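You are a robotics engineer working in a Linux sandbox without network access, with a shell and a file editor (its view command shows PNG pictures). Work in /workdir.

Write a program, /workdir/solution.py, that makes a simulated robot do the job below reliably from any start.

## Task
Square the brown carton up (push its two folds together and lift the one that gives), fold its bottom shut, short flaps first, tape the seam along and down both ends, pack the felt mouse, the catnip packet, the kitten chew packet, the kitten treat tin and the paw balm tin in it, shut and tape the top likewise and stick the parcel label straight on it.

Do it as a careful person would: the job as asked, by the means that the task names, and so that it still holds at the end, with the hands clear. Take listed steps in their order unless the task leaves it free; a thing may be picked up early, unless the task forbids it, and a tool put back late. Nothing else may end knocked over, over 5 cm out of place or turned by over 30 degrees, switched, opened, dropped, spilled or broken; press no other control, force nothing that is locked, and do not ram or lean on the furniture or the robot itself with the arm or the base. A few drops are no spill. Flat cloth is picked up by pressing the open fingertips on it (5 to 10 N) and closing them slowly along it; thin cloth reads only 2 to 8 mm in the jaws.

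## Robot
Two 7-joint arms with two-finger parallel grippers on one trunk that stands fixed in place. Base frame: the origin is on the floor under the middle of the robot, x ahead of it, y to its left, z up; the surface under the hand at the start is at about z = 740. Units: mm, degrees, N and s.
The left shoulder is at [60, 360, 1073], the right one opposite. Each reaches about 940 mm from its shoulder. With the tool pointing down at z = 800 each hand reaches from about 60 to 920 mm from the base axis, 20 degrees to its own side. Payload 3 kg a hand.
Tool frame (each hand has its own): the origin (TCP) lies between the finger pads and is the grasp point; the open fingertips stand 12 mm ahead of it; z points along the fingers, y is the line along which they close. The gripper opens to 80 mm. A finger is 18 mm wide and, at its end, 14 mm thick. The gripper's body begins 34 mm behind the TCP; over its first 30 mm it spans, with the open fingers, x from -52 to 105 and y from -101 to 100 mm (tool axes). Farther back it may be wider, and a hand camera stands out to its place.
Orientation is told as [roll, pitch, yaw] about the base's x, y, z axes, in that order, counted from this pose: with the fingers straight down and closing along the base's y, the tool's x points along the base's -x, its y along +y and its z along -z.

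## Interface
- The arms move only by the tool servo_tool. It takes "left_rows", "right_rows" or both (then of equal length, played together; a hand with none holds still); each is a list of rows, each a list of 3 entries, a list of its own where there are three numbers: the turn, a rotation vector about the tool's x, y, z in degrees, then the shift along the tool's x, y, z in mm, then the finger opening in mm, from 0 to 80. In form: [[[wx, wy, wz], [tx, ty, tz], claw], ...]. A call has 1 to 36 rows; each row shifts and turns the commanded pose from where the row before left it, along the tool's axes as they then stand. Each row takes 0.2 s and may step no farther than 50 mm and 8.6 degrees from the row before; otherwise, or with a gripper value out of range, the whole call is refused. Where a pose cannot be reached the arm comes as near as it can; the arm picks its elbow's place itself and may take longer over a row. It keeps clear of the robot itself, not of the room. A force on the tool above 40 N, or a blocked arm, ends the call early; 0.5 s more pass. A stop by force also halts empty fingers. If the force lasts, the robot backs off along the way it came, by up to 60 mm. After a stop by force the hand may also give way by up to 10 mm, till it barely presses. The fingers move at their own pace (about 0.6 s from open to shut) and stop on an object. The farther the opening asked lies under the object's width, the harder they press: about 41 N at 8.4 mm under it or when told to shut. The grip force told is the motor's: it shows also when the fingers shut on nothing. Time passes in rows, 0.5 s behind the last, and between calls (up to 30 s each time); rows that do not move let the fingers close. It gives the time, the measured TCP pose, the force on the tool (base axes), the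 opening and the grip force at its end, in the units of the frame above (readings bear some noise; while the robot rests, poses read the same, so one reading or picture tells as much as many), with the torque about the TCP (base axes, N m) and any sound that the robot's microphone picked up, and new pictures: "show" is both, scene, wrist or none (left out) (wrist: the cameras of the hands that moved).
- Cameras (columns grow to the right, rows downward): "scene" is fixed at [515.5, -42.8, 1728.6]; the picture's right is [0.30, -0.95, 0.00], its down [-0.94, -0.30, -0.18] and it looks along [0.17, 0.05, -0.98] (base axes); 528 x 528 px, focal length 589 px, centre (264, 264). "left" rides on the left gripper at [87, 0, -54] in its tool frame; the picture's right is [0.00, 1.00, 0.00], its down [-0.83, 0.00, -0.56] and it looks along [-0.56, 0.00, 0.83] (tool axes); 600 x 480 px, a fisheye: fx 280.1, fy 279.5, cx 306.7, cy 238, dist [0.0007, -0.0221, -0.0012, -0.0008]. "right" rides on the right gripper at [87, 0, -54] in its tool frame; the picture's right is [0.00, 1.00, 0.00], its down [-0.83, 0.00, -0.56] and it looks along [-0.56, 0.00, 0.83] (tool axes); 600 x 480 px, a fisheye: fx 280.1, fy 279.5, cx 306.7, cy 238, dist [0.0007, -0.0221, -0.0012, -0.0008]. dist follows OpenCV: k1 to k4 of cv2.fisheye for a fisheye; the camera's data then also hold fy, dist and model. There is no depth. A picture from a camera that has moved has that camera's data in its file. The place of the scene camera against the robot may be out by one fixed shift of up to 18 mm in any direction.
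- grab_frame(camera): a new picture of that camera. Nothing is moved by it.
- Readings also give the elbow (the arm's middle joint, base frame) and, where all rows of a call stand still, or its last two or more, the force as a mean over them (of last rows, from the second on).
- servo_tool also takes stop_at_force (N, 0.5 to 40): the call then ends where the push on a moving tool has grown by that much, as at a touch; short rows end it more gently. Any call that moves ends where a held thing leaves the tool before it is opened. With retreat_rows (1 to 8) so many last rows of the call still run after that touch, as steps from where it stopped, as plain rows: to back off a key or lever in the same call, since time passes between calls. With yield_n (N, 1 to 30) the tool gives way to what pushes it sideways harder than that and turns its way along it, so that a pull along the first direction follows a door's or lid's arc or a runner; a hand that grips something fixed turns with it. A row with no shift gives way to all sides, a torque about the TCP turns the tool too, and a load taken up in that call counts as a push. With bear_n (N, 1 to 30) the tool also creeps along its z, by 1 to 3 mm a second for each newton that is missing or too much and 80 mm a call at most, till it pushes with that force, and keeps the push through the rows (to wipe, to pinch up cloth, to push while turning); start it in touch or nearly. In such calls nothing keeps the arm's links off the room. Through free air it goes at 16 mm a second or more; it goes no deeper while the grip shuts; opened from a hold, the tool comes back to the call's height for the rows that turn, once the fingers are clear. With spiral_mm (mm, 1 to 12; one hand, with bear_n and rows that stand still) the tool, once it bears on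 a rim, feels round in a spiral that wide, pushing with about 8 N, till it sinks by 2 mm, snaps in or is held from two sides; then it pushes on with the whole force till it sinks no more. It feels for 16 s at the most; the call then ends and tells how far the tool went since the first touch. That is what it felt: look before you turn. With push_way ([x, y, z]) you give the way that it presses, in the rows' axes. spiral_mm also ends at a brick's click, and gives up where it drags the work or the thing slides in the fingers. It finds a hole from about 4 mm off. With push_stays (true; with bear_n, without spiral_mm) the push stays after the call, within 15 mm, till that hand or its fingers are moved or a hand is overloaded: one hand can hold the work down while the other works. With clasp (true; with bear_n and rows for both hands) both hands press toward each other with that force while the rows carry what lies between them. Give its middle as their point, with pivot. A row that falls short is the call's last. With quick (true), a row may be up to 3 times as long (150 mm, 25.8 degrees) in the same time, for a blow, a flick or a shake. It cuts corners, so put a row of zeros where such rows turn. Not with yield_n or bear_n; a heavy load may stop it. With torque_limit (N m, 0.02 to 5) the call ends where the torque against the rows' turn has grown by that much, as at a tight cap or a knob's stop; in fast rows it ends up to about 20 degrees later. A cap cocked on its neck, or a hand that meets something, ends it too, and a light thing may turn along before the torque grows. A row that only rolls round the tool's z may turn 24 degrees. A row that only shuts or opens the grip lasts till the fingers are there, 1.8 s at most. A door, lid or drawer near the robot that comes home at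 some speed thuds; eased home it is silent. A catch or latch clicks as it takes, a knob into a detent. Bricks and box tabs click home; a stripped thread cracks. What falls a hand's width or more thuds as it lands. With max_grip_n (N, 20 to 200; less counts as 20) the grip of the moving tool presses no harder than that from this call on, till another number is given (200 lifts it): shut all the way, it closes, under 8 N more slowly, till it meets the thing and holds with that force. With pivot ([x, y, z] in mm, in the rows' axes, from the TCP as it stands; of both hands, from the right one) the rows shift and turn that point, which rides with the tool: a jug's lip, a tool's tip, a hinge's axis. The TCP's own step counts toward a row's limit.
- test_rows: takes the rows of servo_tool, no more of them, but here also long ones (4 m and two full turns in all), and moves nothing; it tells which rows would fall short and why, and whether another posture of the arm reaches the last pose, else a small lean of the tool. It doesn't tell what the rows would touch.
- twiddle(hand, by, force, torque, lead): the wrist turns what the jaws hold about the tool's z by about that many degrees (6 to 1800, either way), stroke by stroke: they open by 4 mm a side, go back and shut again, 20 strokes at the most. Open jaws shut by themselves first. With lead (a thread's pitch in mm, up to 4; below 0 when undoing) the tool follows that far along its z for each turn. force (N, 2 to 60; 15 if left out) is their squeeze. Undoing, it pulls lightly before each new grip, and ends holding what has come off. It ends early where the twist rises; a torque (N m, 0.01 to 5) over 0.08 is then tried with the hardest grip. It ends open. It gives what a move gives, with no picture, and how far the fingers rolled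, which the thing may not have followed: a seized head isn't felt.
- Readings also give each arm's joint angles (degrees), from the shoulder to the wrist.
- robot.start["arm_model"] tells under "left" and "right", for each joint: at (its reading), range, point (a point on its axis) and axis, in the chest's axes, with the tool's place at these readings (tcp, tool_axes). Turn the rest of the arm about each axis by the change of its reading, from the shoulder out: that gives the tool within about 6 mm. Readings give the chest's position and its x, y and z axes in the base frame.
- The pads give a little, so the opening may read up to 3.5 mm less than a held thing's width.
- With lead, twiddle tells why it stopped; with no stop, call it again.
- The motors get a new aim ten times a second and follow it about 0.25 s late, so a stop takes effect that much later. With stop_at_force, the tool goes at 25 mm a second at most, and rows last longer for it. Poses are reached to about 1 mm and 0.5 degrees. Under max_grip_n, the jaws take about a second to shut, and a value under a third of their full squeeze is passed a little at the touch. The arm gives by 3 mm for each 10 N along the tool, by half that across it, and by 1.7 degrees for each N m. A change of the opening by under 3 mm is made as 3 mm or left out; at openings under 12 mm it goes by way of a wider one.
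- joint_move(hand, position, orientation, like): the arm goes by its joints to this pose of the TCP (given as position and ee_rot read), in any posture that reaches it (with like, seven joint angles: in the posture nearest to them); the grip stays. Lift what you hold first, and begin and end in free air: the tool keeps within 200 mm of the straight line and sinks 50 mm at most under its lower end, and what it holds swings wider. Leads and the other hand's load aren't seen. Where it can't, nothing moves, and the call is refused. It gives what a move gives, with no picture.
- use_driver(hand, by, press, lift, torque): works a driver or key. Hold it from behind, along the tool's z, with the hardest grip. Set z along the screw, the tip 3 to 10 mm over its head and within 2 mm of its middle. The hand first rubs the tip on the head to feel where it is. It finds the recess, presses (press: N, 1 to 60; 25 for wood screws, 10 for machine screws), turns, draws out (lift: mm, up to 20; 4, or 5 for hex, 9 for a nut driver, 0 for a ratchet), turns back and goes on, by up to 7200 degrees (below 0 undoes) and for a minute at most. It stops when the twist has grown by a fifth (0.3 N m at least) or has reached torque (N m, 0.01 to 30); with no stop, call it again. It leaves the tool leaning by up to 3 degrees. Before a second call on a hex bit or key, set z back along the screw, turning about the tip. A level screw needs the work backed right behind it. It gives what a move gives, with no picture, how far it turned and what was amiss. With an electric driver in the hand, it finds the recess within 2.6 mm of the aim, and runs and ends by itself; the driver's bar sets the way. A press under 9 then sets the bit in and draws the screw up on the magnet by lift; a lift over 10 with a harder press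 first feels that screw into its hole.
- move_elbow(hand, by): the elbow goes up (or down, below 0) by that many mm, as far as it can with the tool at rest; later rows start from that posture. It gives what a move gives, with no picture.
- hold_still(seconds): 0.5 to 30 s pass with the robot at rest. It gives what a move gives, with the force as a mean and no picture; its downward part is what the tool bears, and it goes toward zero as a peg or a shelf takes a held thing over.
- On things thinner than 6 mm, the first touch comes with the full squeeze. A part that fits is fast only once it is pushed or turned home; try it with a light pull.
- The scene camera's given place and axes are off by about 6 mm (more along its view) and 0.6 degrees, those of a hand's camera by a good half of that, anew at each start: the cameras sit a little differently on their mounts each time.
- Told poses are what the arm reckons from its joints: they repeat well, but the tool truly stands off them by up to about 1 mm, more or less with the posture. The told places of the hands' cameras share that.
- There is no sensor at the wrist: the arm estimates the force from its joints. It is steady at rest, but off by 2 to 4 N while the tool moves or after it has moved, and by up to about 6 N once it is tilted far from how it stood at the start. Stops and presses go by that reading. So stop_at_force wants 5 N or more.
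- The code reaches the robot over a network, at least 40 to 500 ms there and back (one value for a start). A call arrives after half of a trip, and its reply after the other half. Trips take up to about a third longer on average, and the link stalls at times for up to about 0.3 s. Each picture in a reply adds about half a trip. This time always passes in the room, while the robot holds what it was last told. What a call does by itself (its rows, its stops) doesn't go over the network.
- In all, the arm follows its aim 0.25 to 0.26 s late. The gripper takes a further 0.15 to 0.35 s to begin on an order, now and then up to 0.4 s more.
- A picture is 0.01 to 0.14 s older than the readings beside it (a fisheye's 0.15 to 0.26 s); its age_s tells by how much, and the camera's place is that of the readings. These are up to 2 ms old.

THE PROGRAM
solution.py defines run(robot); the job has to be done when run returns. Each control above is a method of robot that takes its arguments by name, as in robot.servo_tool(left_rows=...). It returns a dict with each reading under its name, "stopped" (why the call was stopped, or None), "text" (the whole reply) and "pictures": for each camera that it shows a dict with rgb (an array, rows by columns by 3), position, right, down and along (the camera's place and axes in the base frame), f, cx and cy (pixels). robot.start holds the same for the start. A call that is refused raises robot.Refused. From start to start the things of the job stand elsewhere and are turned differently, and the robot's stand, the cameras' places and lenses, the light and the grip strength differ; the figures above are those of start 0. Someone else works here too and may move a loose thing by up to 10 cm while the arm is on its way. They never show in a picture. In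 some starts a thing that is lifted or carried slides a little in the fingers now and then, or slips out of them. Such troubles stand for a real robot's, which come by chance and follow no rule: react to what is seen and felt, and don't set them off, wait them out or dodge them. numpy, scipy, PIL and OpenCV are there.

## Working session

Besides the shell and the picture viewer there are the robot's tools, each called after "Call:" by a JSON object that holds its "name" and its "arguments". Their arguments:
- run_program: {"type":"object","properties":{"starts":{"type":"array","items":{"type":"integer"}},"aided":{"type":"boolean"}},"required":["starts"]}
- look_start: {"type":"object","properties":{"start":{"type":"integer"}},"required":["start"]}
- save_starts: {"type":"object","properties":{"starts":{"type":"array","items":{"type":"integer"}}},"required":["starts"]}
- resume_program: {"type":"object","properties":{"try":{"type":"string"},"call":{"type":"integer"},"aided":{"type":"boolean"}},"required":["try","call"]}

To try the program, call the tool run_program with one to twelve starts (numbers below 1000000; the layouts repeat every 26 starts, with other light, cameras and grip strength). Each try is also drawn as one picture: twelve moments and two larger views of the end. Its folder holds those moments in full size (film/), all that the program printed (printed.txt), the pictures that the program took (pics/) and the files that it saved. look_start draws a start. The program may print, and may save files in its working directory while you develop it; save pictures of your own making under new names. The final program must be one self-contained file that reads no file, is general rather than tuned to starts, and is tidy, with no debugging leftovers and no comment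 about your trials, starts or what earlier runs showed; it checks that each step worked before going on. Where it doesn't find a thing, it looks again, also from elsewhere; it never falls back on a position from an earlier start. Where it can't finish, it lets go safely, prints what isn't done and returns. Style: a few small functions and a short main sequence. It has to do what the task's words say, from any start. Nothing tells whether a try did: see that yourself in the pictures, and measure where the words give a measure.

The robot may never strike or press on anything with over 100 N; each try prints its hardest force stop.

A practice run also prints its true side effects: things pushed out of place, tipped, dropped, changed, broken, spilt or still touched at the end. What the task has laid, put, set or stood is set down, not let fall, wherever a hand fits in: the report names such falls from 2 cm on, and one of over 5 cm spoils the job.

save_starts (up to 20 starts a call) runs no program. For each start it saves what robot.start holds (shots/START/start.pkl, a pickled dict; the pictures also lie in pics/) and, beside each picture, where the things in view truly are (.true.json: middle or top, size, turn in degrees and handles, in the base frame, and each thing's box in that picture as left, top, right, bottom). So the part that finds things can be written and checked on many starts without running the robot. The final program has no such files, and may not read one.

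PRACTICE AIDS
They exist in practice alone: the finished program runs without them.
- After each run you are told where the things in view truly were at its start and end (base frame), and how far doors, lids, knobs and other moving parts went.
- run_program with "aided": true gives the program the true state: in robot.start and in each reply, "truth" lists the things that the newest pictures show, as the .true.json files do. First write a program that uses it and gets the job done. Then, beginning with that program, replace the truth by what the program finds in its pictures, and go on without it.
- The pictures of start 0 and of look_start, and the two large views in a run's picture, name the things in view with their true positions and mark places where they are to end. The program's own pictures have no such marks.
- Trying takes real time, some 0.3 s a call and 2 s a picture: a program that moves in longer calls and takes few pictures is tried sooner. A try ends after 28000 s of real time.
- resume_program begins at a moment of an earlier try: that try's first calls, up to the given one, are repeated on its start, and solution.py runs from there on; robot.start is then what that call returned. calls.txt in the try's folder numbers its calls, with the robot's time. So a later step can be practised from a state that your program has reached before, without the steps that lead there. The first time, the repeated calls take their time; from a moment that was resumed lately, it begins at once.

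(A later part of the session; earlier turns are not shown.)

```bash
cd /workdir && cat src/c_carton.py
```

```text
# The carton. A standing carton's frame lies in the middle of its upper opening, level with the long flaps' creases.
# Its flaps come in the order near, far, right, left, and their angles count inward.
CARD, FLAP, HALF_L, HALF_W, DEEP = 3.6, 86.5, 111.8, 86.8, 91.0
RIM_BOTTOM_UP, RIM_UPRIGHT = 916.5, 832.5
OPEN, SHUT = (0, 0, 0, -30), (90, 90, 90, 90)
PART_SHUT = ((55, 0, 0, -30), (55, 55, 0, -30), (87, 84, 42, -30), (88, 88, 52, 50))
PLACE = level(581, -115, 0, -20)
BEYOND_CARTON = hand((170, -30, 120))
POSTURE = {'down': (0, 10, 0, 110, 0, 60, 0), 'left ahead': (78, 38, -23, 113, -111, 64, 68),
           'right across': (-3, 22, 17, 114, 80, 75, 54), 'left clasp': (10, 40, 5, 110, 85, 85, -143),
           'right clasp': (0, 25, 0, 145, 100, 75, -165), 'left upright': (70, 30, -12, 125, -115, 75, -12),
           'left label': (-60, 25, 65, 150, -135, 27, 25), 'right gun': (-19, 20, 15, 105, -5, 55, -5)}
Carton = namedtuple('Carton', 'frame skew flaps')
Tube = namedtuple('Tube', 'wall rise')


def left_wall(skew):
    return shift(85 * sin(skew), 85 * cos(skew))


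def carton_model(box, skew, upper=(0, 0, 0, 0), lower=0):
    walls = (shift(-110) @ turn(Z, -90 - skew), shift(110) @ turn(Z, 90 - skew), inverse(left_wall(skew)), left_wall(skew) @ turn(Z, 180))
    blocks = []
    for wall, half, high, angle in zip(walls, (85, 85, 110, 110), (41.5, 41.5, 45.5, 45.5), upper):
        middle = box @ wall @ shift(0, -CARD / 2, -DEEP / 2)
        blocks.append((middle, (half, CARD / 2, high)))
        for end, bend in ((1, angle), (-1, 180 - lower)):
            blocks.append((middle @ shift(z=end * high) @ turn(X, -bend) @ shift(z=FLAP / 2), (half - 2.5, CARD / 2, FLAP / 2)))
    return solid(*blocks)


def on_long_wall(x, y, yaw, skew):
    """The frame of the carton that lies on a long wall, whose middle is at x, y."""
    return level(x, y, TABLE + CARD, yaw) @ frame(axes=np.column_stack([-Y, Z, -X])) @ left_wall(skew) @ shift(z=DEEP / 2)


def on_end_wall(x, y, yaw, skew):
    return level(x, y, TABLE + 110 + CARD, yaw) @ turn(Y, -90) @ turn(Z, skew)


def tube_model(x, y, yaw, skew):
    return carton_model(on_long_wall(x, y, yaw, skew), skew)


def left_flap_tip(box, skew, yaw):
    return level(*apply(box @ left_wall(skew), (0, CARD / 2, FLAP)), yaw)


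def spot(pose):
    return (*pose[:2, 3], heading(pose))


def is_at(box, goal):
    return np.linalg.norm((goal - box)[:2, 3]) < 8 and abs(heading(goal) - heading(box)) < 2


def see_tube(arms, near=None):
    """The lying carton: the frame of its lower long wall and the angle by which its short walls have risen."""
    def finder(views):
        found = (None, 0)
        if near:
            guesses = around((*spot(near.wall), 90 - near.rise), CORNERS * (6, 6, 2))
            found = best_fit(views, tube_model, guesses, (8, 8, 3, min(7, near.rise / 4)))
        for rise, sure in ((near.rise if near else 2, 0.14), *((rise, 0.125) for rise in (2, 10, 22, 38, 55, 72))):
            if found[1] < sure:
                guesses = grid(range(560, 840, 50), range(-200, 130, 50), (-20, -2, 16, 34), (90 - rise,))
                found = max(found, best_fit(views, tube_model, guesses, (22, 22, 7, min(7, rise / 4))), key=lambda found: found[1])
                print('   tube search', rise, found)  # DEV
        QUALITY[0] = found[1]  # DEV
        return found[0] if found[1] > 0.12 else None

    x, y, yaw, skew = find(arms, 'lying carton', finder, HANDS)
    return Tube(level(x, y, TABLE, yaw), 90 - skew)


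def see_box(arms, box, flaps, free, busy=(), skew=None):
    """The standing carton, which is thought to be near `box`, with its flaps as in `flaps` or in one of its rows."""
    upright = box[2, 3] < RIM_BOTTOM_UP - 1

    def model(x, y, yaw, skew, *flaps):
        return carton_model(level(x, y, box[2, 3], yaw), skew, flaps, 90 * upright)

    guesses = [(*spot(box), (-2 if upright else 2) if skew is None else skew, *row) for row in np.atleast_2d(flaps)]
    spread = (8, 8, 3, 1.5 if skew is None else 4) + (2 if flaps is SHUT else 7,) * 4
    found = find(arms, 'carton', lambda views: locate(views, model, guesses, spread, 0.13, not busy), free, busy)
    return Carton(level(*found[:2], box[2, 3], found[2]), found[3], found[4:])


def confirm_box(arms, box, flaps, free):
    """A look from a poorer place only counts if the carton has clearly moved."""
    seen = see_box(arms, box, flaps, free).frame
    return seen if np.linalg.norm((seen - box)[:2, 3]) > 7 or abs(heading(seen) - heading(box)) > 4 else box


def fold_fingers(wall, left, right, squeeze, lean_left, lean_right):
    """The hands at the two folds, which have risen by the angles `left` and `right` about the crease between them."""
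    crease, poses = wall @ shift(0, -110, CARD), {}
    for h, side, length, rise, lean, tip in (('left', 1, 220, left, lean_left, 10.6), ('right', -1, 170, right, lean_right, 9.6)):
        fold = length * (side * Y * cos(rise) + Z * sin(rise)) - side * squeeze * Y
        poses[h] = crease @ hand(fold, -Z * cos(lean) - side * Y * sin(lean), side * Y, (-9 - CARD * sin(max(left, right)), 0, tip))
    return poses


def first_touch(tube, squeeze):
    """The numbers for the fingers on the carton as it lies. The left ones lean out, so that they push at the crease itself."""
    return 0, max(0, tube.rise - 2), squeeze, max(4, tube.rise - 44), min(0, tube.rise - 17)


def lack_of_room(tube, blocks):
    """The shift of the lying carton that lets the hands get at both its folds."""
    outlines = [hand_outline(pose, 50) for pose in fold_fingers(tube.wall, *first_touch(tube, -4)).values()]
    corners = apply(tube.wall, grid((-132, 132), (110, -110 - 170 * cos(tube.rise)), (CARD,)))

    def cost(way):
        tight = np.interp([gap(outline + way, blocks) for outline in outlines], (2, 5, 10), (30, 4, 0)).sum()
        return tight + np.linalg.norm(way) / 12 + max(0, -gap(corners + way, blocks)) / 3

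    print('   room', [round(gap(outline, blocks)) for outline in outlines], round(gap(corners, blocks)))  # DEV
    if gap(np.vstack(outlines), blocks) > 2.5:
        return 0 * X
    return min(grid(range(-72, 73, 8), range(-90, 91, 3), (0,)), key=cost)


def draw_aside(arms, tube, way):
    """The nearer hand presses on the carton's upper crease and slides it."""
    rise = max(0, tube.rise - 2)
    crease = tube.wall @ shift(0, 110 - 170 * cos(rise), 2 * CARD + 170 * sin(rise))
    h, other, side = ('left', 'right', 1) if crease[1, 3] > -40 else ('right', 'left', -1)
    arms.go(**{other: hand((680, crease[1, 3] - 300 * side, 1020), -Z, -side * Y)})
    arms.go(**{h: [(crease @ hand(z * Z, -Z, side * Y, TIP), 50) for z in (130, 20)]})
    arms.touch(h, 45, 3)
    arms.nudge(3, **{h: way + 4 * unit(way)})
    arms.nudge(**{h: 130 * Z})


def reach_folds(arms, tube, blocks):
    """Hover over the carton's folds, once there is room at both."""
    for _ in range(6):
        way = lack_of_room(tube, blocks)
        print('   way', way)  # DEV
        if way.any():
            draw_aside(arms, tube, way)
        expected = Tube(frame(way) @ tube.wall, tube.rise)
        arms.go(**{h: (shift(z=130) @ pose, 50) for h, pose in fold_fingers(expected.wall, 0, tube.rise, -8, -15, -15).items()})
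        tube = see_tube(arms, expected)
        if np.linalg.norm((tube.wall - expected.wall)[:3, 3]) < 12 and not lack_of_room(tube, blocks).any():
            return tube
    raise Trouble("the fingers find no room at the carton's folds")


def seat_fingers(arms, h, tube):
    """Feel a hand down into the gap beside its fold."""
    for slack in (4, 1.5, 7, -1):
        pose = fold_fingers(tube.wall, *first_touch(tube, -slack))[h]
        arms.go(15, **{h: shift(z=15) @ pose})
        arms.move(1.5, feel=6, **{h: pose})
        show(arms, 'seat %.1f' % slack, (h,))  # DEV
        if (arms.pose(h) - pose)[2, 3] < 2:
            return
    raise Trouble("the fingers do not get down beside the carton's fold")


def bend_creases(arms, tube, goal):
    """Push the two folds together, lift the one that gives and bend the creases past square, as they spring back."""
    arms.go(25, **{h: shift(z=50) @ pose for h, pose in fold_fingers(tube.wall, *first_touch(tube, -4)).items()})
    for h in HANDS:
        seat_fingers(arms, h, tube)
    # Each key holds its rows, how far the carton has been drawn to its goal, and the numbers for the fingers.
    keys = ((0, 0, 0, 0, -2, 4, -15), (7, 0, 0, 0, 11, 4, -15), (10, 0, 0, 4, 12, 4, -10), (6, 0, 0, 10, 10, 4, -3), (7, 0, 0, 20, 8, 4, 0),
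            (8, 0.4, 2, 35, 7, 4, 0), (10, 1, 2, 50, 4, 5, 0), (10, 1, 25, 60, 2, 15, 5), (12, 1, 58, 62, 1, 18, 15), (8, 1, 66, 72, 1, 28, 24),
            (3, 1, 66, 72, 1, 28, 24), (8, 1, 58, 62, 0, 18, 15), (8, 1, 32, 74, 0, 30, 15), (8, 1, 12, 86, 0, 36, 15))
    states = np.vstack([np.linspace(a[1:], b[1:], b[0] + 1)[1:] for a, b in zip(keys, keys[1:])])
    poses = [fold_fingers(between(tube.wall, goal, state[0]), *np.maximum(state[1:], first_touch(tube, -2))) for state in states]
    arms.move(**{h: [pose[h] for pose in poses] for h in HANDS})
    arms.nudge(2, left=12 * Y + 4 * Z, right=2 * Z - 3 * Y)
    arms.nudge(left=20 * Y + 120 * Z)
    arms.nudge(4, right=5 * Z - 40 * Y)
    arms.nudge(right=120 * Z - 100 * Y)


def square_up(arms, work):
    arms.go(left=hand((680, 130, 1020), -Z, Y), right=hand((680, -200, 1020), -Z, -Y))
    work.tube = see_tube(arms)
    if work.tube.rise < 60:
        goal = level(660, min(-105, work.label[1, 3] - 395), TABLE, 0)
        bend_creases(arms, reach_folds(arms, work.tube, work.blocks), goal)
        arms.go(left=(hand((600, 40, 1060)), 80), right=(hand((640, -340, 1060)), 80))
        work.tube = see_tube(arms, Tube(goal, 73))
    if work.tube.rise < 60:
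        raise Trouble('the carton does not stay square')


def pinch_flap(arms, grip, posture, approach, squeeze):
    arms.jump('left', frame(approach) @ grip, POSTURE[posture])
    arms.go(left=[(shift(-75, 0, approach[2] / 3) @ grip, 70), shift(-60) @ grip])
    arms.move(15, left=grip)
    if not 1 < arms.jaws('left', 0, grip=squeeze) < 7:
        raise Trouble('the flap is not in the fingers')


def stand_on_end(arms, grip, rim, camera, skew):
    """Tip the carton up by the pinched flap and set it down at its place."""
    way = []
    for part in np.linspace(0, 1, 16)[1:]:
        height = TABLE + (rim + 63.5 - TABLE) * sin(90 * part) + (grip[2, 3] - TABLE) * cos(90 * part) + min(130 * part, 25)
        way.append(shift(*grip[:2, 3] + part * ((650, -40) - grip[:2, 3]), height) @ turn(Y, 90 * part) @ frame(axes=grip[:3, :3]))
    arms.move(left=way)
    show(arms, 'up', q=True)  # DEV
    goal = PLACE @ turn(Z, 0.4 * (skew - np.clip(skew, -2.3, 2.3))) @ shift(z=rim)
    held = goal @ left_wall(skew) @ hand((0, CARD / 2, 72), -Z, camera)
    arms.move(angle=7, left=shift(z=28) @ held, right=(goal @ hand((30, -240, 200), -Z, -Y), 0))
    for last in (False, False, True):
        arms.move(10, left=held)
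        arms.touch('left', 25)
        carton = see_box(arms, goal, (0, 0, 0, 0), ('right',), ('left',), skew)
        if last or is_at(carton.frame, goal):
            return carton
        arms.nudge(5, left=14 * Z)
        held = between(carton.frame, goal, 0.75) @ inverse(carton.frame) @ arms.aim['left']


def splay_flap(arms, carton):
    """Bend the pinched left flap outward, while the right hand holds the carton down."""
    crease = carton.frame @ left_wall(carton.skew) @ shift(y=CARD / 2)
    steady = carton.frame @ inverse(left_wall(carton.skew)) @ hand((25, -CARD / 2, FLAP), -Z, -Y, TIP)
    pinched = inverse(crease) @ arms.aim['left']
    arms.go(right=[shift(z=z) @ steady for z in (70, 10)])
    arms.touch('right', 20, 2)
    show(arms, 'down %s' % pinched[:3, 3])  # DEV
    arms.move(left=[crease @ turn(X, -bend) @ pinched for bend in (*np.linspace(0, 65, 13), 65, *np.linspace(65, 35, 5))])
    arms.jaws('left', 30)
    arms.move(left=arms.aim['left'] @ shift(z=-70))
    arms.go(right=[shift(z=50) @ steady, crease @ hand((15, -420, 190), -Z, -Y)])
    return carton._replace(flaps=OPEN)


def stand_bottom_up(arms, work):
    """Take the lying carton by its upper flap and stand it on its top flaps."""
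    arms.go(left=(hand((600, 40, 1060)), 80), right=(hand((640, -340, 1060)), 80))
    wall, rise = see_tube(arms, work.tube)
    grip = left_flap_tip(on_long_wall(*spot(wall), 90 - rise), 90 - rise, heading(wall)) @ hand((25, 0, 0), X, Y)
    pinch_flap(arms, grip, 'left ahead', (-50, 60, 110), 40)
    carton = stand_on_end(arms, grip, RIM_BOTTOM_UP, -X, 91 - rise)
    work.carton = splay_flap(arms, carton)


def lay_on_end_wall(arms, work):
    """Clasp the bottom-up carton between the hands and lay it on its far wall, with its opening toward the robot."""
    def clasp(part, slack=0.0, rise=0.0):
        angle = 90 * part
        height = TABLE + 175.6 * sin(angle) + 158 * cos(angle) + min(150 * part, 12, 150 - 150 * part) + rise
        middle = level(*(start[:2, 3] + part * ((715, -120) - start[:2, 3])), height, heading(start) * (1 - part)) @ turn(Y, angle)
        return {h: middle @ hand(side * (HALF_W + CARD / 2 + slack) * Y, -side * Y, -Z, TIP) for h, side in zip(HANDS, (1, -1))}

    arms.travel('left', work.carton.frame @ hand((0, 250, 170), -Z, Y))
    arms.travel('right', work.carton.frame @ hand((100, -200, 170), -Z, -Y))
    start = confirm_box(arms, work.carton.frame, SHUT, HANDS) @ shift(-62, 0, -18.5)
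    for h, opening in zip(HANDS, (0, 50)):
        arms.jump(h, clasp(0, 60, 170)[h], POSTURE[h + ' clasp'])
        arms.go(**{h: (clasp(0, 40, 60)[h], opening)})
    arms.go(**clasp(0, 12))
    arms.move(3, **clasp(0, -5))
    show(arms, 'clasp')  # DEV
    poses = [clasp(0, -5, 4)] + [clasp(part, -5, 4) for part in np.linspace(0, 1, 21)[1:]]
    arms.move(15, **{h: [pose[h] for pose in poses] for h in HANDS})
    arms.move(2, **clasp(1, -5, -2))
    show(arms, 'down')  # DEV
    arms.move(3, **clasp(1, 10, -2))
    arms.go(**{h: [clasp(1, 50, 20)[h], clasp(1, 70, 200)[h]] for h in HANDS})
    arms.jump('right', hand((680, -400, 1100)), POSTURE['down'])


def stand_upright(arms, work):
    """Take the lying carton by its left flap and stand it on its bottom."""
    def model(x, y, yaw, skew):
        return carton_model(on_end_wall(x, y, yaw, skew), skew, lower=90)

    arms.go(left=hand((560, 50, 1120)))
    x, y, yaw, skew = find(arms, 'carton on its end', lambda views: locate(views, model, [(643, -119, 0, -2)], (10, 8, 3, 1.5), 0.16), ('left',))
    grip = left_flap_tip(on_end_wall(x, y, yaw, skew), skew, yaw) @ hand((25, 0, 0), X, Z)
    pinch_flap(arms, grip, 'left upright', (-90, 40, 170), 200)
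    work.carton = splay_flap(arms, stand_on_end(arms, grip, RIM_UPRIGHT, X, -2.3))


def flap_edge(crease, inward, angle, reach=FLAP):
    """A point on the outer face of a flap that is folded in by `angle`."""
    return crease + reach * (Z * cos(angle) + inward * sin(angle)) + CARD / 2 * (Z * sin(angle) - inward * cos(angle))


def press_and_roll(first, last):
    """Pairs of flap angle and depth of pressing: the pads bear on the flap's edge and take it over by friction."""
    first = first * (abs(first) > 5)
    angles = [a for a in (3, 6, 10, 15, 21, 28, 35, 45, 55, 65, 75, 85, 95, 104, 112) if first < a <= last]
    depths = np.interp([first] + angles, (0, 14, 30, 50), (5, 4.5, 2, 0.5))
    return [(first, depths[0] - short) for short in (25, 13, 7, 4, 2, 0)] + list(zip(angles, depths[1:]))


def fold_short_flap(arms, h, carton):
    """The left hand takes the near flap, the right hand the far one."""
    end, camera = (-1, Y) if h == 'left' else (1, Y * cos(32) - X * sin(32))

    def fingers(angle, depth):
        point = flap_edge(end * HALF_L * X - 4 * Z, -end * X, angle, FLAP - depth) + 3 * end * X
        return box @ hand(point + Z * 15 * np.tan(np.radians(max(0, angle - 90))), -Z, camera, TIP)

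    arms.travel(h, carton.frame @ hand((30 * end, 5 - 5 * end, 160), -Z, camera), 0)
    box, skew, flaps = see_box(arms, carton.frame, carton.flaps, (h,), skew=carton.skew)
    start = flaps[HANDS.index(h)]
    if start < 42:
        keys = press_and_roll(start, 112)
        arms.go(**{h: fingers(keys[0][0], -35)})
        arms.move(**{h: [fingers(*key) for key in keys] + [fingers(112, 0.5)] * 2
                     + [fingers(angle, 0) for angle in (95, 78, 62)] + [shift(z=z) @ fingers(55, 0) for z in (5, 40, 75)]})
        flaps[HANDS.index(h)] = 55
    arms.go(**{h: box @ (hand((-60, 300, 180), -Z, Y) if h == 'left' else hand((45, -200, 200)))})
    return Carton(box, None, flaps)


def fold_right_flap(arms, box, start):
    """The left hand holds both short flaps down till the right long flap has come over them."""
    def on_edge(angle, depth):
        dip = max(0, angle - 35)
        point = flap_edge(45 * X - HALF_W * Y, Y, angle, FLAP - depth)
        return box @ hand(point, Y * cos(dip) - Z * sin(dip), Z, (-9, 0, 0))

    hold, keys = box @ hand((0, 14, -4.2), -Z, Y, TIP), press_and_roll(start, 35)
    arms.go(left=(shift(z=80) @ hold, 80), right=(on_edge(keys[0][0], -40), 0))
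    arms.move(left=[(shift(z=z) @ hold, np.interp(z, (0, 12, 40), (62, 64, 80))) for z in np.linspace(72, 0, 10)])
    arms.move(right=[on_edge(*key) for key in keys])
    arms.move(left=[hold @ shift(out, 0, -up) for up, out in ((10, 0), (25, 3), (45, 8), (70, 15), (100, 25), (130, 40))])
    arms.move(left=box @ hand((-75, 100, 170)), right=[on_edge(48, 0.5)])
    arms.move(right=[on_edge(angle, 0.5) for angle in (56, 64, 72, 80, 80, 80)]
              + [on_edge(angle, -1) for angle in (72, 64, 56, 48, 40)] + [on_edge(30, -12), on_edge(15, -20)])


def shut_long_flaps(arms, carton):
    """The right hand lays its flap down; the left one brings the other over and stays, holding the seam."""
    def on_face(angle):
        return box @ hand(flap_edge(90 * X - HALF_W * Y, Y, angle, 55), Y * sin(35) - Z * cos(35), Z, BACK_EDGE)

    def astride(angle):
        crease = HALF_W * Y - 82 * X
        point = flap_edge(crease, -Y, angle, 62) if angle > 0 else crease + 62 * Z + (CARD / 2 - FLAP * sin(angle)) * Y
        return box @ hand(point - 25 * Y, -Z, -X, TIP)

    box = carton.frame
    arms.move(right=[along(box, 0, -25, 25) @ on_face(35)] + [on_face(a) for a in (25, 35, 45, 55, 65, 75, 83, 88, 91, 94)])
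    box = see_box(arms, box, (90, 90, 89, carton.flaps[3]), ('left',)).frame
    arms.go(left=(shift(z=45) @ astride(-45), 50))
    arms.move(15, left=[astride(angle) for angle in np.linspace(-45, 90, 19)])
    arms.nudge(2, left=-4 * Z)
    show(arms, 'shut')  # DEV
    arms.move(right=[along(box, 0, -out, up) @ on_face(94) for out, up in ((20, 40), (150, 140))])
    arms.go(right=box @ BEYOND_CARTON)
    box, _, flaps = see_box(arms, box, (SHUT, (90, 90, 55, 88), (90, 90, 88, 50), (90, 90, 55, -30)), ('right',), ('left',))
    if min(flaps[2:]) < 75:
        raise Trouble('the long flaps are not held shut')
    return box


def shut_flaps(arms, carton):
    """Fold in the flaps that are still open, the short ones first."""
    for h in HANDS:
        carton = fold_short_flap(arms, h, carton)
    arms.jump('right', carton.frame @ hand((45, -230, 160), Y, Z), POSTURE['right across'])
    arms.go(left=(carton.frame @ hand((0, 14, 150), -Z, Y), 80))
    carton = see_box(arms, carton.frame, carton.flaps, ('left',))
    if carton.flaps[2] < 25:
        if min(carton.flaps[:2]) < 42:
            raise Trouble('a short flap does not stay folded')
        fold_right_flap(arms, carton.frame, carton.flaps[2])
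        carton = see_box(arms, carton.frame, (87, 84, 38, carton.flaps[3]), ('left',))
    else:
        arms.go(left=carton.frame @ hand((-75, 100, 170)))
    if carton.flaps[2] < 25:
        raise Trouble('a long flap does not stay folded')
    return shut_long_flaps(arms, carton)


def taping_place(view, rim):
    """Where the hand with the tape gun has room behind the carton: nearer than usual if the white leaflet leans there."""
    table = np.median(view.tone[100:400, 150:450] @ (-1, 0, 1))
    for back in range(45, 0, -3):
        foot = apply(PLACE, (388 - 0.36 * (rim - TABLE) - back, -25, TABLE)) + grid((0,), (0, 8, 16, 24), (0,))
        if (sample(view.tone, view.project(foot)) @ (-1, 0, 1)).max() > table + 0.25:
            return PLACE @ shift(-back, 0, rim)
    return PLACE @ shift(z=rim)


def slide_to_place(arms, box):
    """The right hand joins the left on the shut flaps, and together they slide the carton to where it is taped."""
    goal = taping_place(look(arms, 'right'), box[2, 3])
    print('   goal', spot(goal))  # DEV
    for _ in range(2):
        if not is_at(box, goal):
            press = box @ hand((100, -38, -2.5), -Z * cos(8) - X * sin(8), -X, BACK_EDGE)
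            arms.go(right=[(shift(z=z) @ press, 50) for z in (50, 14)])
            arms.move(2, right=press)
            show(arms, 'both', q=True)  # DEV
            arms.move(4, angle=1, **{h: goal @ inverse(box) @ arms.aim[h] for h in HANDS})
            show(arms, 'slid')  # DEV
            arms.go(right=[shift(z=40) @ arms.aim['right'], goal @ BEYOND_CARTON])
            box = see_box(arms, goal, SHUT, ('right',), ('left',)).frame
    return box
```

```bash
cd /workdir && cat src/d_tape.py src/f_label.py src/z_main.py
```

```text
# The tape gun. Its frame lies in its roller: x toward the nose, y toward the roll.
GUN_GRIP = hand((-186, 33.5, -9), X * sin(12) - Z * cos(12), -X)
GUN_WEIGHT, GIVE = 3.0, 0.3
BLUE = ((-2, 0.6), (-0.36, 2))
GUN_ASIDE = PLACE @ shift(-20, -200, 1010) @ turn(Y, 90) @ turn(X, 90) @ GUN_GRIP
OVER_GUN = hand((700, -430, 1000))


def gun_model(x, y, yaw):
    gun = level(x, y, 779, yaw)
    edges, blocks = solid((gun @ shift(-229.5, 34.5), (64, 10, 13)))
    return np.vstack([edges, ring(gun @ shift(-102.5, 59, 24), 55), ring(gun @ shift(-102.5, 59, 25), 37.5), ring(gun @ shift(2.5, 1, 26), 12)]), blocks


def see_gun(arms):
    def finder(views):
        hubs = [patch for patch in views[0].patches(BLUE, 803) if 55 < patch[4] <= patch[3] < 95]
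        guesses = [spot(level(*hub[:2], 0, yaw) @ shift(105, -58)) for hub in hubs[:2] for yaw in range(-60, 61, 10)]
        found, quality = best_fit(views, gun_model, guesses, (5, 7, 4)) if guesses else (None, 0)
        QUALITY[0] = quality  # DEV
        return level(*found[:2], 779, found[2]) if quality > 0.2 else None

    return find(arms, 'tape gun', finder, ('right',))


def take_gun(arms):
    arms.jump('right', OVER_GUN, POSTURE['right gun'])
    arms.jaws('right', 55)
    gun = home_in(see_gun(arms), lambda gun: arms.go(right=shift(z=110) @ gun @ GUN_GRIP), lambda _: see_gun(arms))
    arms.go(right=shift(z=50) @ gun @ GUN_GRIP)
    arms.move(15, right=gun @ GUN_GRIP)
    if not 18 < arms.jaws('right', 0, grip=200) < 26:
        raise Trouble('the tape gun is not in the fingers')
    arms.nudge(10, right=60 * Z)
    arms.nudge(right=230 * Z)


def put_gun_back(arms, gun):
    grip = gun @ GUN_GRIP
    show(arms, 'gun away', ('right',), q=True)  # DEV
    try:
        arms.move(right=shift(z=280) @ grip)
    except Trouble:
        with suppress(Trouble):
            arms.nudge(20, right=(1220 - arms.aim['right'][2, 3]) * Z)
        arms.jump('right', shift(z=380) @ grip, POSTURE['down'])
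    show(arms, 'gun over', ('right',), q=True)  # DEV
    arms.move(20, right=shift(z=25) @ grip)
    arms.move(3, feel=7, right=shift(z=-2) @ grip)
    arms.jaws('right', 55)
    arms.nudge(right=150 * Z)


def tape_seam(arms, box):
    """Start on the far wall, roll along the seam and down the near wall, and tear the tape off. Gives the carton's new frame."""
    end = HALF_L + CARD / 2

    def roller(x, z, pitch, y=0):
        return box @ shift(x, y, CARD / 2 + z) @ turn(Y, 90 - pitch) @ turn(X, 90) @ GUN_GRIP

    def to(*keys, step=5):
        """Lead the roller through the keys, and tell by how much it is held back from the last."""
        arms.heard = ''
        arms.move(step, right=[roller(*key) for key in keys])
        back = (inverse(box) @ (arms.pose('right') - arms.aim['right']) @ inverse(GUN_GRIP))[:3, 3]
        print('  roller', np.array(keys[-1]), back, 'F', arms.force('right'), arms.last['right_moment'], 'w', arms.width('right'), arms.heard[6:], np.round(arms.last['right_joint angles']).astype(int))  # DEV
        return back

    def roll_on_top(stops, z):
        for x in stops:
            to((x, z, 0), step=8)
            push = (arms.force('right')[2] + GUN_WEIGHT + (arms.pose('right') - arms.aim['right'])[2, 3] / GIVE) / 2
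            z += np.clip((11 - push) * -GIVE, -3.5, 2)
        return z

    def roll_on_wall(side, pitch, z, last):
        """Press till the arm gives or the gun begins to prise the jaws open, and keep that up while rolling."""
        x, width = end + 18, arms.width('right')
        free = to((side * x, z, pitch))[0]
        while side * (last - z) > 0:
            back = side * (to((side * x, z, pitch), step=4)[0] - free)
            firm = back > 2.8 or arms.width('right') > width + 0.5
            x, z = x - np.clip(3.8 - back, 0, 1 if firm else 2.5), z + side * (7 if firm else 0.5)
            if x < end - 8:
                raise Trouble("the roller does not meet the carton's end")
        to((side * x, last, pitch), step=4)
        return x

    arms.go(right=[roller(150, 90, 0), roller(138, -5, -25), roller(133, -38, -46)])
    x = roll_on_wall(1, -46, -38, -9)
    to((x + 4, 0, -46), (x + 3, 11, -46), (end, 17, -40), (end - 6, 17, -5))
    z = roll_on_top([end - 10] * 3 + [70], 11)
    to((64, z + 7, 0))
    way = (628 - box[0, 3]) / box[0, 0] * box[:3, 0]
    arms.nudge(4, left=way + 3 * unit(way), right=way)  # The gun can only get at the near end farther off.
    box = frame(way) @ box
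    print('   expected', spot(box)); peek(arms, 'shifted', ('left',))  # DEV
    z = roll_on_top([56, 32], z)
    arms.nudge(10, left=30 * Z)
    arms.go(left=[box @ hand((-60, 110, 70)), box @ hand((30, 230, 110), -Z, Y)])
    top = roll_on_top([-10, -60, -end + 6], z)
    to((-end + 2, top + 6, 10), (-end - 8, top + 5, 30), (-end - 18, 10, 52), (-end - 22, -2, 52), (-end - 22, -14, 52))
    hold = box @ hand((35, 0, CARD / 2), -Z, Y, TIP)
    arms.go(left=[shift(z=45) @ hold, shift(z=8) @ hold])
    arms.touch('left', 20, 4.5)
    show(arms, 'hold')  # DEV
    roll_on_wall(-1, 52, -15, -42)
    to((-end - 35, -42, 52), (-end - 48, -10, 40, -25), (-end - 48, 35, 15, -105), step=25)
    arms.nudge(20, left=50 * Z)
    arms.go(left=box @ hand((30, 230, 110), -Z, Y))
    arms.go(right=roller(-60, 90, 0, -180))
    return box


def bare_places(arms, box):
    """Look at both ends of the carton; gives its frame and the parts of the seam that have no tape."""
    def taped(view, points, aside):
        tone = [sample(view.tone, view.project(apply(box, points + y * Y))) for y in (-aside, aside, -55, 55)]
        yellow = [part[:, 1] - part[:, 2] for part in tone]
        print('    tape', np.minimum(*yellow[:2]) - np.minimum(*yellow[2:]) * 1)  # DEV
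        return (np.minimum(*yellow[:2]) - np.minimum(*yellow[2:]) > 0.2).all()

    arms.travel('left', box @ hand((-110, 0, 70), -Z, -X), 80)
    arms.travel('right', box @ hand((110, 0, 70), -Z, X), 80)
    box, bare = see_box(arms, box, SHUT, HANDS).frame, []
    for h, end, name in (('left', -1, 'near'), ('right', 1, 'far')):
        view = look(arms, h)
        if not taped(view, grid(end * np.arange(0, 101, 20), (0,), (CARD / 2,)), 9):
            bare.append('the %s half of the seam' % name)
        if not taped(view, grid((end * (HALF_L + CARD / 2),), (0,), (-12, -22, -32)), 5):
            bare.append('the %s end' % name)
    return box, bare


def shut_and_tape(arms, work):
    carton, work.carton = work.carton, work.carton._replace(flaps=(OPEN, *PART_SHUT, SHUT))
    box = slide_to_place(arms, shut_flaps(arms, carton))
    work.carton = work.carton._replace(frame=box, skew=None)
    take_gun(arms)
    box = tape_seam(arms, box)
    put_gun_back(arms, work.gun)
    box, bare = bare_places(arms, box)
    work.carton = work.carton._replace(frame=box)
    if bare:
        raise Trouble('there is no tape on ' + ' and '.join(bare))


# The label. Its frame lies in its middle, x toward the end that is not overhanging.
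LABEL_HALF, LABEL_ROW = 57.0, -43.0
SLOPE = X * cos(50) - Z * sin(50)
OVER_FEEDER = hand((600, 290, 1000))
LABEL_FACE = grid(range(-15, 51, 5), range(-30, 31, 10), (0,))


def feeder_model(x, y, yaw):
    label = level(x, y, 825, yaw)
    return solid((label, (LABEL_HALF, 38, 0.01)), (label @ shift(32, 0, -39), (53, 60, 36)))


def see_label(arms):
    def finder(views):
        found = locate(views, feeder_model, [(600, 290, 0)], (20, 20, 5), 0.35)
        label = None if found is None else level(*found[:2], 825, found[2])
        return label if label is not None and views[0].pale(apply(label, LABEL_FACE)) else None

    return find(arms, 'label', finder, ('left',))


def take_label(arms, label):
    """Pinch the end that overhangs the feeder and peel the label off."""
    pinch = label @ hand((9 - LABEL_HALF, 0, 10), SLOPE, Y)
    arms.jump('left', shift(-30, 0, 120) @ pinch, POSTURE['left label'])
    arms.go(left=(along(label, -40, 0, 20) @ pinch, 40))
    arms.go(step=8, left=along(label, -40) @ pinch)
    if arms.move(5, feel=8, left=pinch):
        raise Trouble('the hand met something on its way to the label')
    shut = [(shift(z=3) @ pinch, 0)] * 3
    for way in ([(pinch, 12)] * 3 + shut, shut, shut, *[along(label, x, 0, z) @ pinch for x, z in ((8, 22), (15, 40), (45, 95))]):
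        with suppress(Trouble):  # The jaws shut only as the label bends into them, which the robot may take for a loss.
            arms.move(6, grip=200, left=way)
        show(arms, 'pinch', ('left',))  # DEV
    arms.go(left=shift(z=150) @ pinch)
    if look(arms, 'left').pale(apply(label, LABEL_FACE)):
        raise Trouble('the label has not come off its feeder')


def stick_label(arms, box):
    """Lay the hanging label on the front flap from its far end, hold it there while the fingers come off the glue, and press it on."""
    def held(angle, chord=99, rise=0):
        return box @ hand((LABEL_HALF + 5 - chord * cos(angle), LABEL_ROW + 1, CARD / 2 + rise + chord * sin(angle)), SLOPE, Y, TIP)

    def presser(x, z, lean=0):
        return box @ hand((x, LABEL_ROW, CARD / 2 + z), -Z * cos(lean) - X * sin(lean), X, (9, 0, 12))

    arms.go(left=[held(61, 102, 70), held(61, 102, 15)])
    arms.move(3, left=held(61, 102, -2))
    arms.move(5, left=[held(angle) for angle in (55, 48, 40, 32, 25, 18, 12)])
    arms.travel('right', box @ hand((130, -130, 130), -Z, X), 44)
    arms.go(right=[presser(90, 60, 25), presser(50, 8, 25)])
    arms.touch('right', 20, 2)
    depth = (arms.aim['right'] - presser(50, 0, 25))[2, 3]
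    show(arms, 'held %.1f' % depth, q=True)  # DEV
    arms.jaws('left', 14)
    arms.move(3, left=along(box, -30) @ arms.aim['left'])
    arms.go(left=[along(box, -30, y, z) @ arms.aim['left'] for y, z in ((0, 60), (330, 150))])
    arms.nudge(right=15 * Z)
    arms.move(6, right=[presser(x, z) for x in np.linspace(58, -40, 7) for z in (8, 8, 3, depth, depth, depth, 8, 8)])
    show(arms, 'dabbed', q=True)  # DEV
    arms.go(right=box @ hand((60, -43, 130), -Z, X))


def check_label(arms, box):
    def model(x, y, yaw):
        return solid((level(x, y, box[2, 3] + CARD, yaw), (LABEL_HALF, 38, 0.01)))

    label = find(arms, 'label on the carton', lambda views: locate(views, model, [spot(box @ shift(y=LABEL_ROW))], (10, 10, 4), 0.35), ('right',))
    x, y, yaw = spot(inverse(see_box(arms, box, SHUT, ('right',)).frame) @ level(*label[:2], 0, label[2]))
    print('   label at', x, y, yaw)  # DEV
    if abs(yaw) > 6 or np.hypot(x, y - LABEL_ROW) > 25:
        raise Trouble('the label sits askew on the carton')


def label_box(arms, work):
    arms.travel('right', hand((680, -400, 1000), -Z, -Y), 80)
    arms.travel('left', OVER_FEEDER, 80)
    take_label(arms, see_label(arms))
    arms.travel('right', work.carton.frame @ hand((110, -20, 110), -Z, X))
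    box = confirm_box(arms, work.carton.frame, SHUT, ('right',))
    arms.travel('right', hand((680, -400, 1000), -Z, -Y))
    stick_label(arms, box)
    peek(arms, 'labelled', ('right',))  # DEV
    check_label(arms, box)


def survey(arms, work):
    """Calibrate the cameras, and find the label, the tape gun and what else stands about."""
    arms.go(**{h: (frame((*arms.aim[h][:2, 3], 1060), arms.aim[h][:3, :3]), 80) for h in HANDS})
    first = {h: calibrate(arms, h) for h in HANDS}
    arms.go(left=OVER_FEEDER, right=OVER_GUN)
    for h in HANDS:
        arms.camera_offset[h] = max(first[h], calibrate(arms, h), key=lambda found: found[1])[0]
    print('  cal', arms.camera_offset)  # DEV
    work.label, work.gun = see_label(arms), see_gun(arms)
    boards = [goods_board(work.label), (work.gun @ shift(-136.5, 51, -44), (170, 80, 15))]
    work.blocks = boards + things_about(arms, GOODS, work.label)


def raise_hand(arms, h):
    back = arms.aim[h] @ shift(z=-50 * (not arms.holds(h)))
    with suppress(Trouble):
        arms.go(20, **{h: [back, shift(z=max(0, 1080 - back[2, 3])) @ back]})


def let_go(arms, work, h):
    if arms.holds(h) and h == 'right':
        raise_hand(arms, h)
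        put_gun_back(arms, work.gun)
    elif arms.holds(h):
        arms.move(5, feel=6, left=shift(z=TABLE + 14 - arms.aim[h][2, 3]) @ arms.aim[h])
    if arms.holds(h) or arms.claw[h] < 1:
        arms.jaws(h, min(80, arms.width(h) + 14))


def draw_back(arms, work):
    """Take the load off the hands, set down what they hold and bring them up to either side."""
    arms.aim = {h: arms.pose(h) for h in HANDS}
    with suppress(Trouble):
        arms.nudge(3, **{h: 12 * unit(arms.force(h)) if np.linalg.norm(arms.force(h)) > 5 else 0 * Z for h in HANDS})
    if arms.holds('right'):  # The tape tears off while the other hand still holds the carton.
        for pose in (arms.aim['right'] @ shift(z=-160), GUN_ASIDE):
            with suppress(Trouble):
                arms.go(15, right=pose)
    for h in sorted(HANDS, key=lambda h: (arms.holds(h), -arms.aim[h][2, 3])):
        for _ in range(2):
            with suppress(Trouble):
                let_go(arms, work, h)
        raise_hand(arms, h)
        with suppress(Trouble):
            arms.jump(h, hand((600, 380 if h == 'left' else -380, 1100)), POSTURE['down'])


def insist(arms, work, name, step):
    """Do a step; after a mishap the hands draw back and it starts anew from what they then see."""
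    for _ in range(7):
        checkpoint(arms, work, name)  # DEV
        try:
            step(arms, work)
            return True
        except Trouble as why:
            fail(arms, why)  # DEV
            print('While trying to %s: %s.' % (name, why))
            draw_back(arms, work)
            if any(map(arms.holds, HANDS)):
                break
    return False


def run(robot):
    arms, work = Arms(robot), SimpleNamespace(touched=set())
    steps = [('look round', survey),
             ('square the carton up', square_up),
             ('stand it bottom up', stand_bottom_up),
             ('shut and tape its bottom', shut_and_tape),
             ('lay it over', lay_on_end_wall),
             ('stand it upright', stand_upright),
             *[('pack the ' + good.name, partial(pack, good)) for good in GOODS],
             ('shut and tape its top', shut_and_tape),
             ('stick the label on', label_box)]
    while steps and insist(arms, work, *steps[0]):
        steps.pop(0)
    if steps:
        print('Not done: %s.' % ', '.join(name for name, _ in steps))
    else:
        draw_back(arms, work)
        print('The parcel is done.')
```

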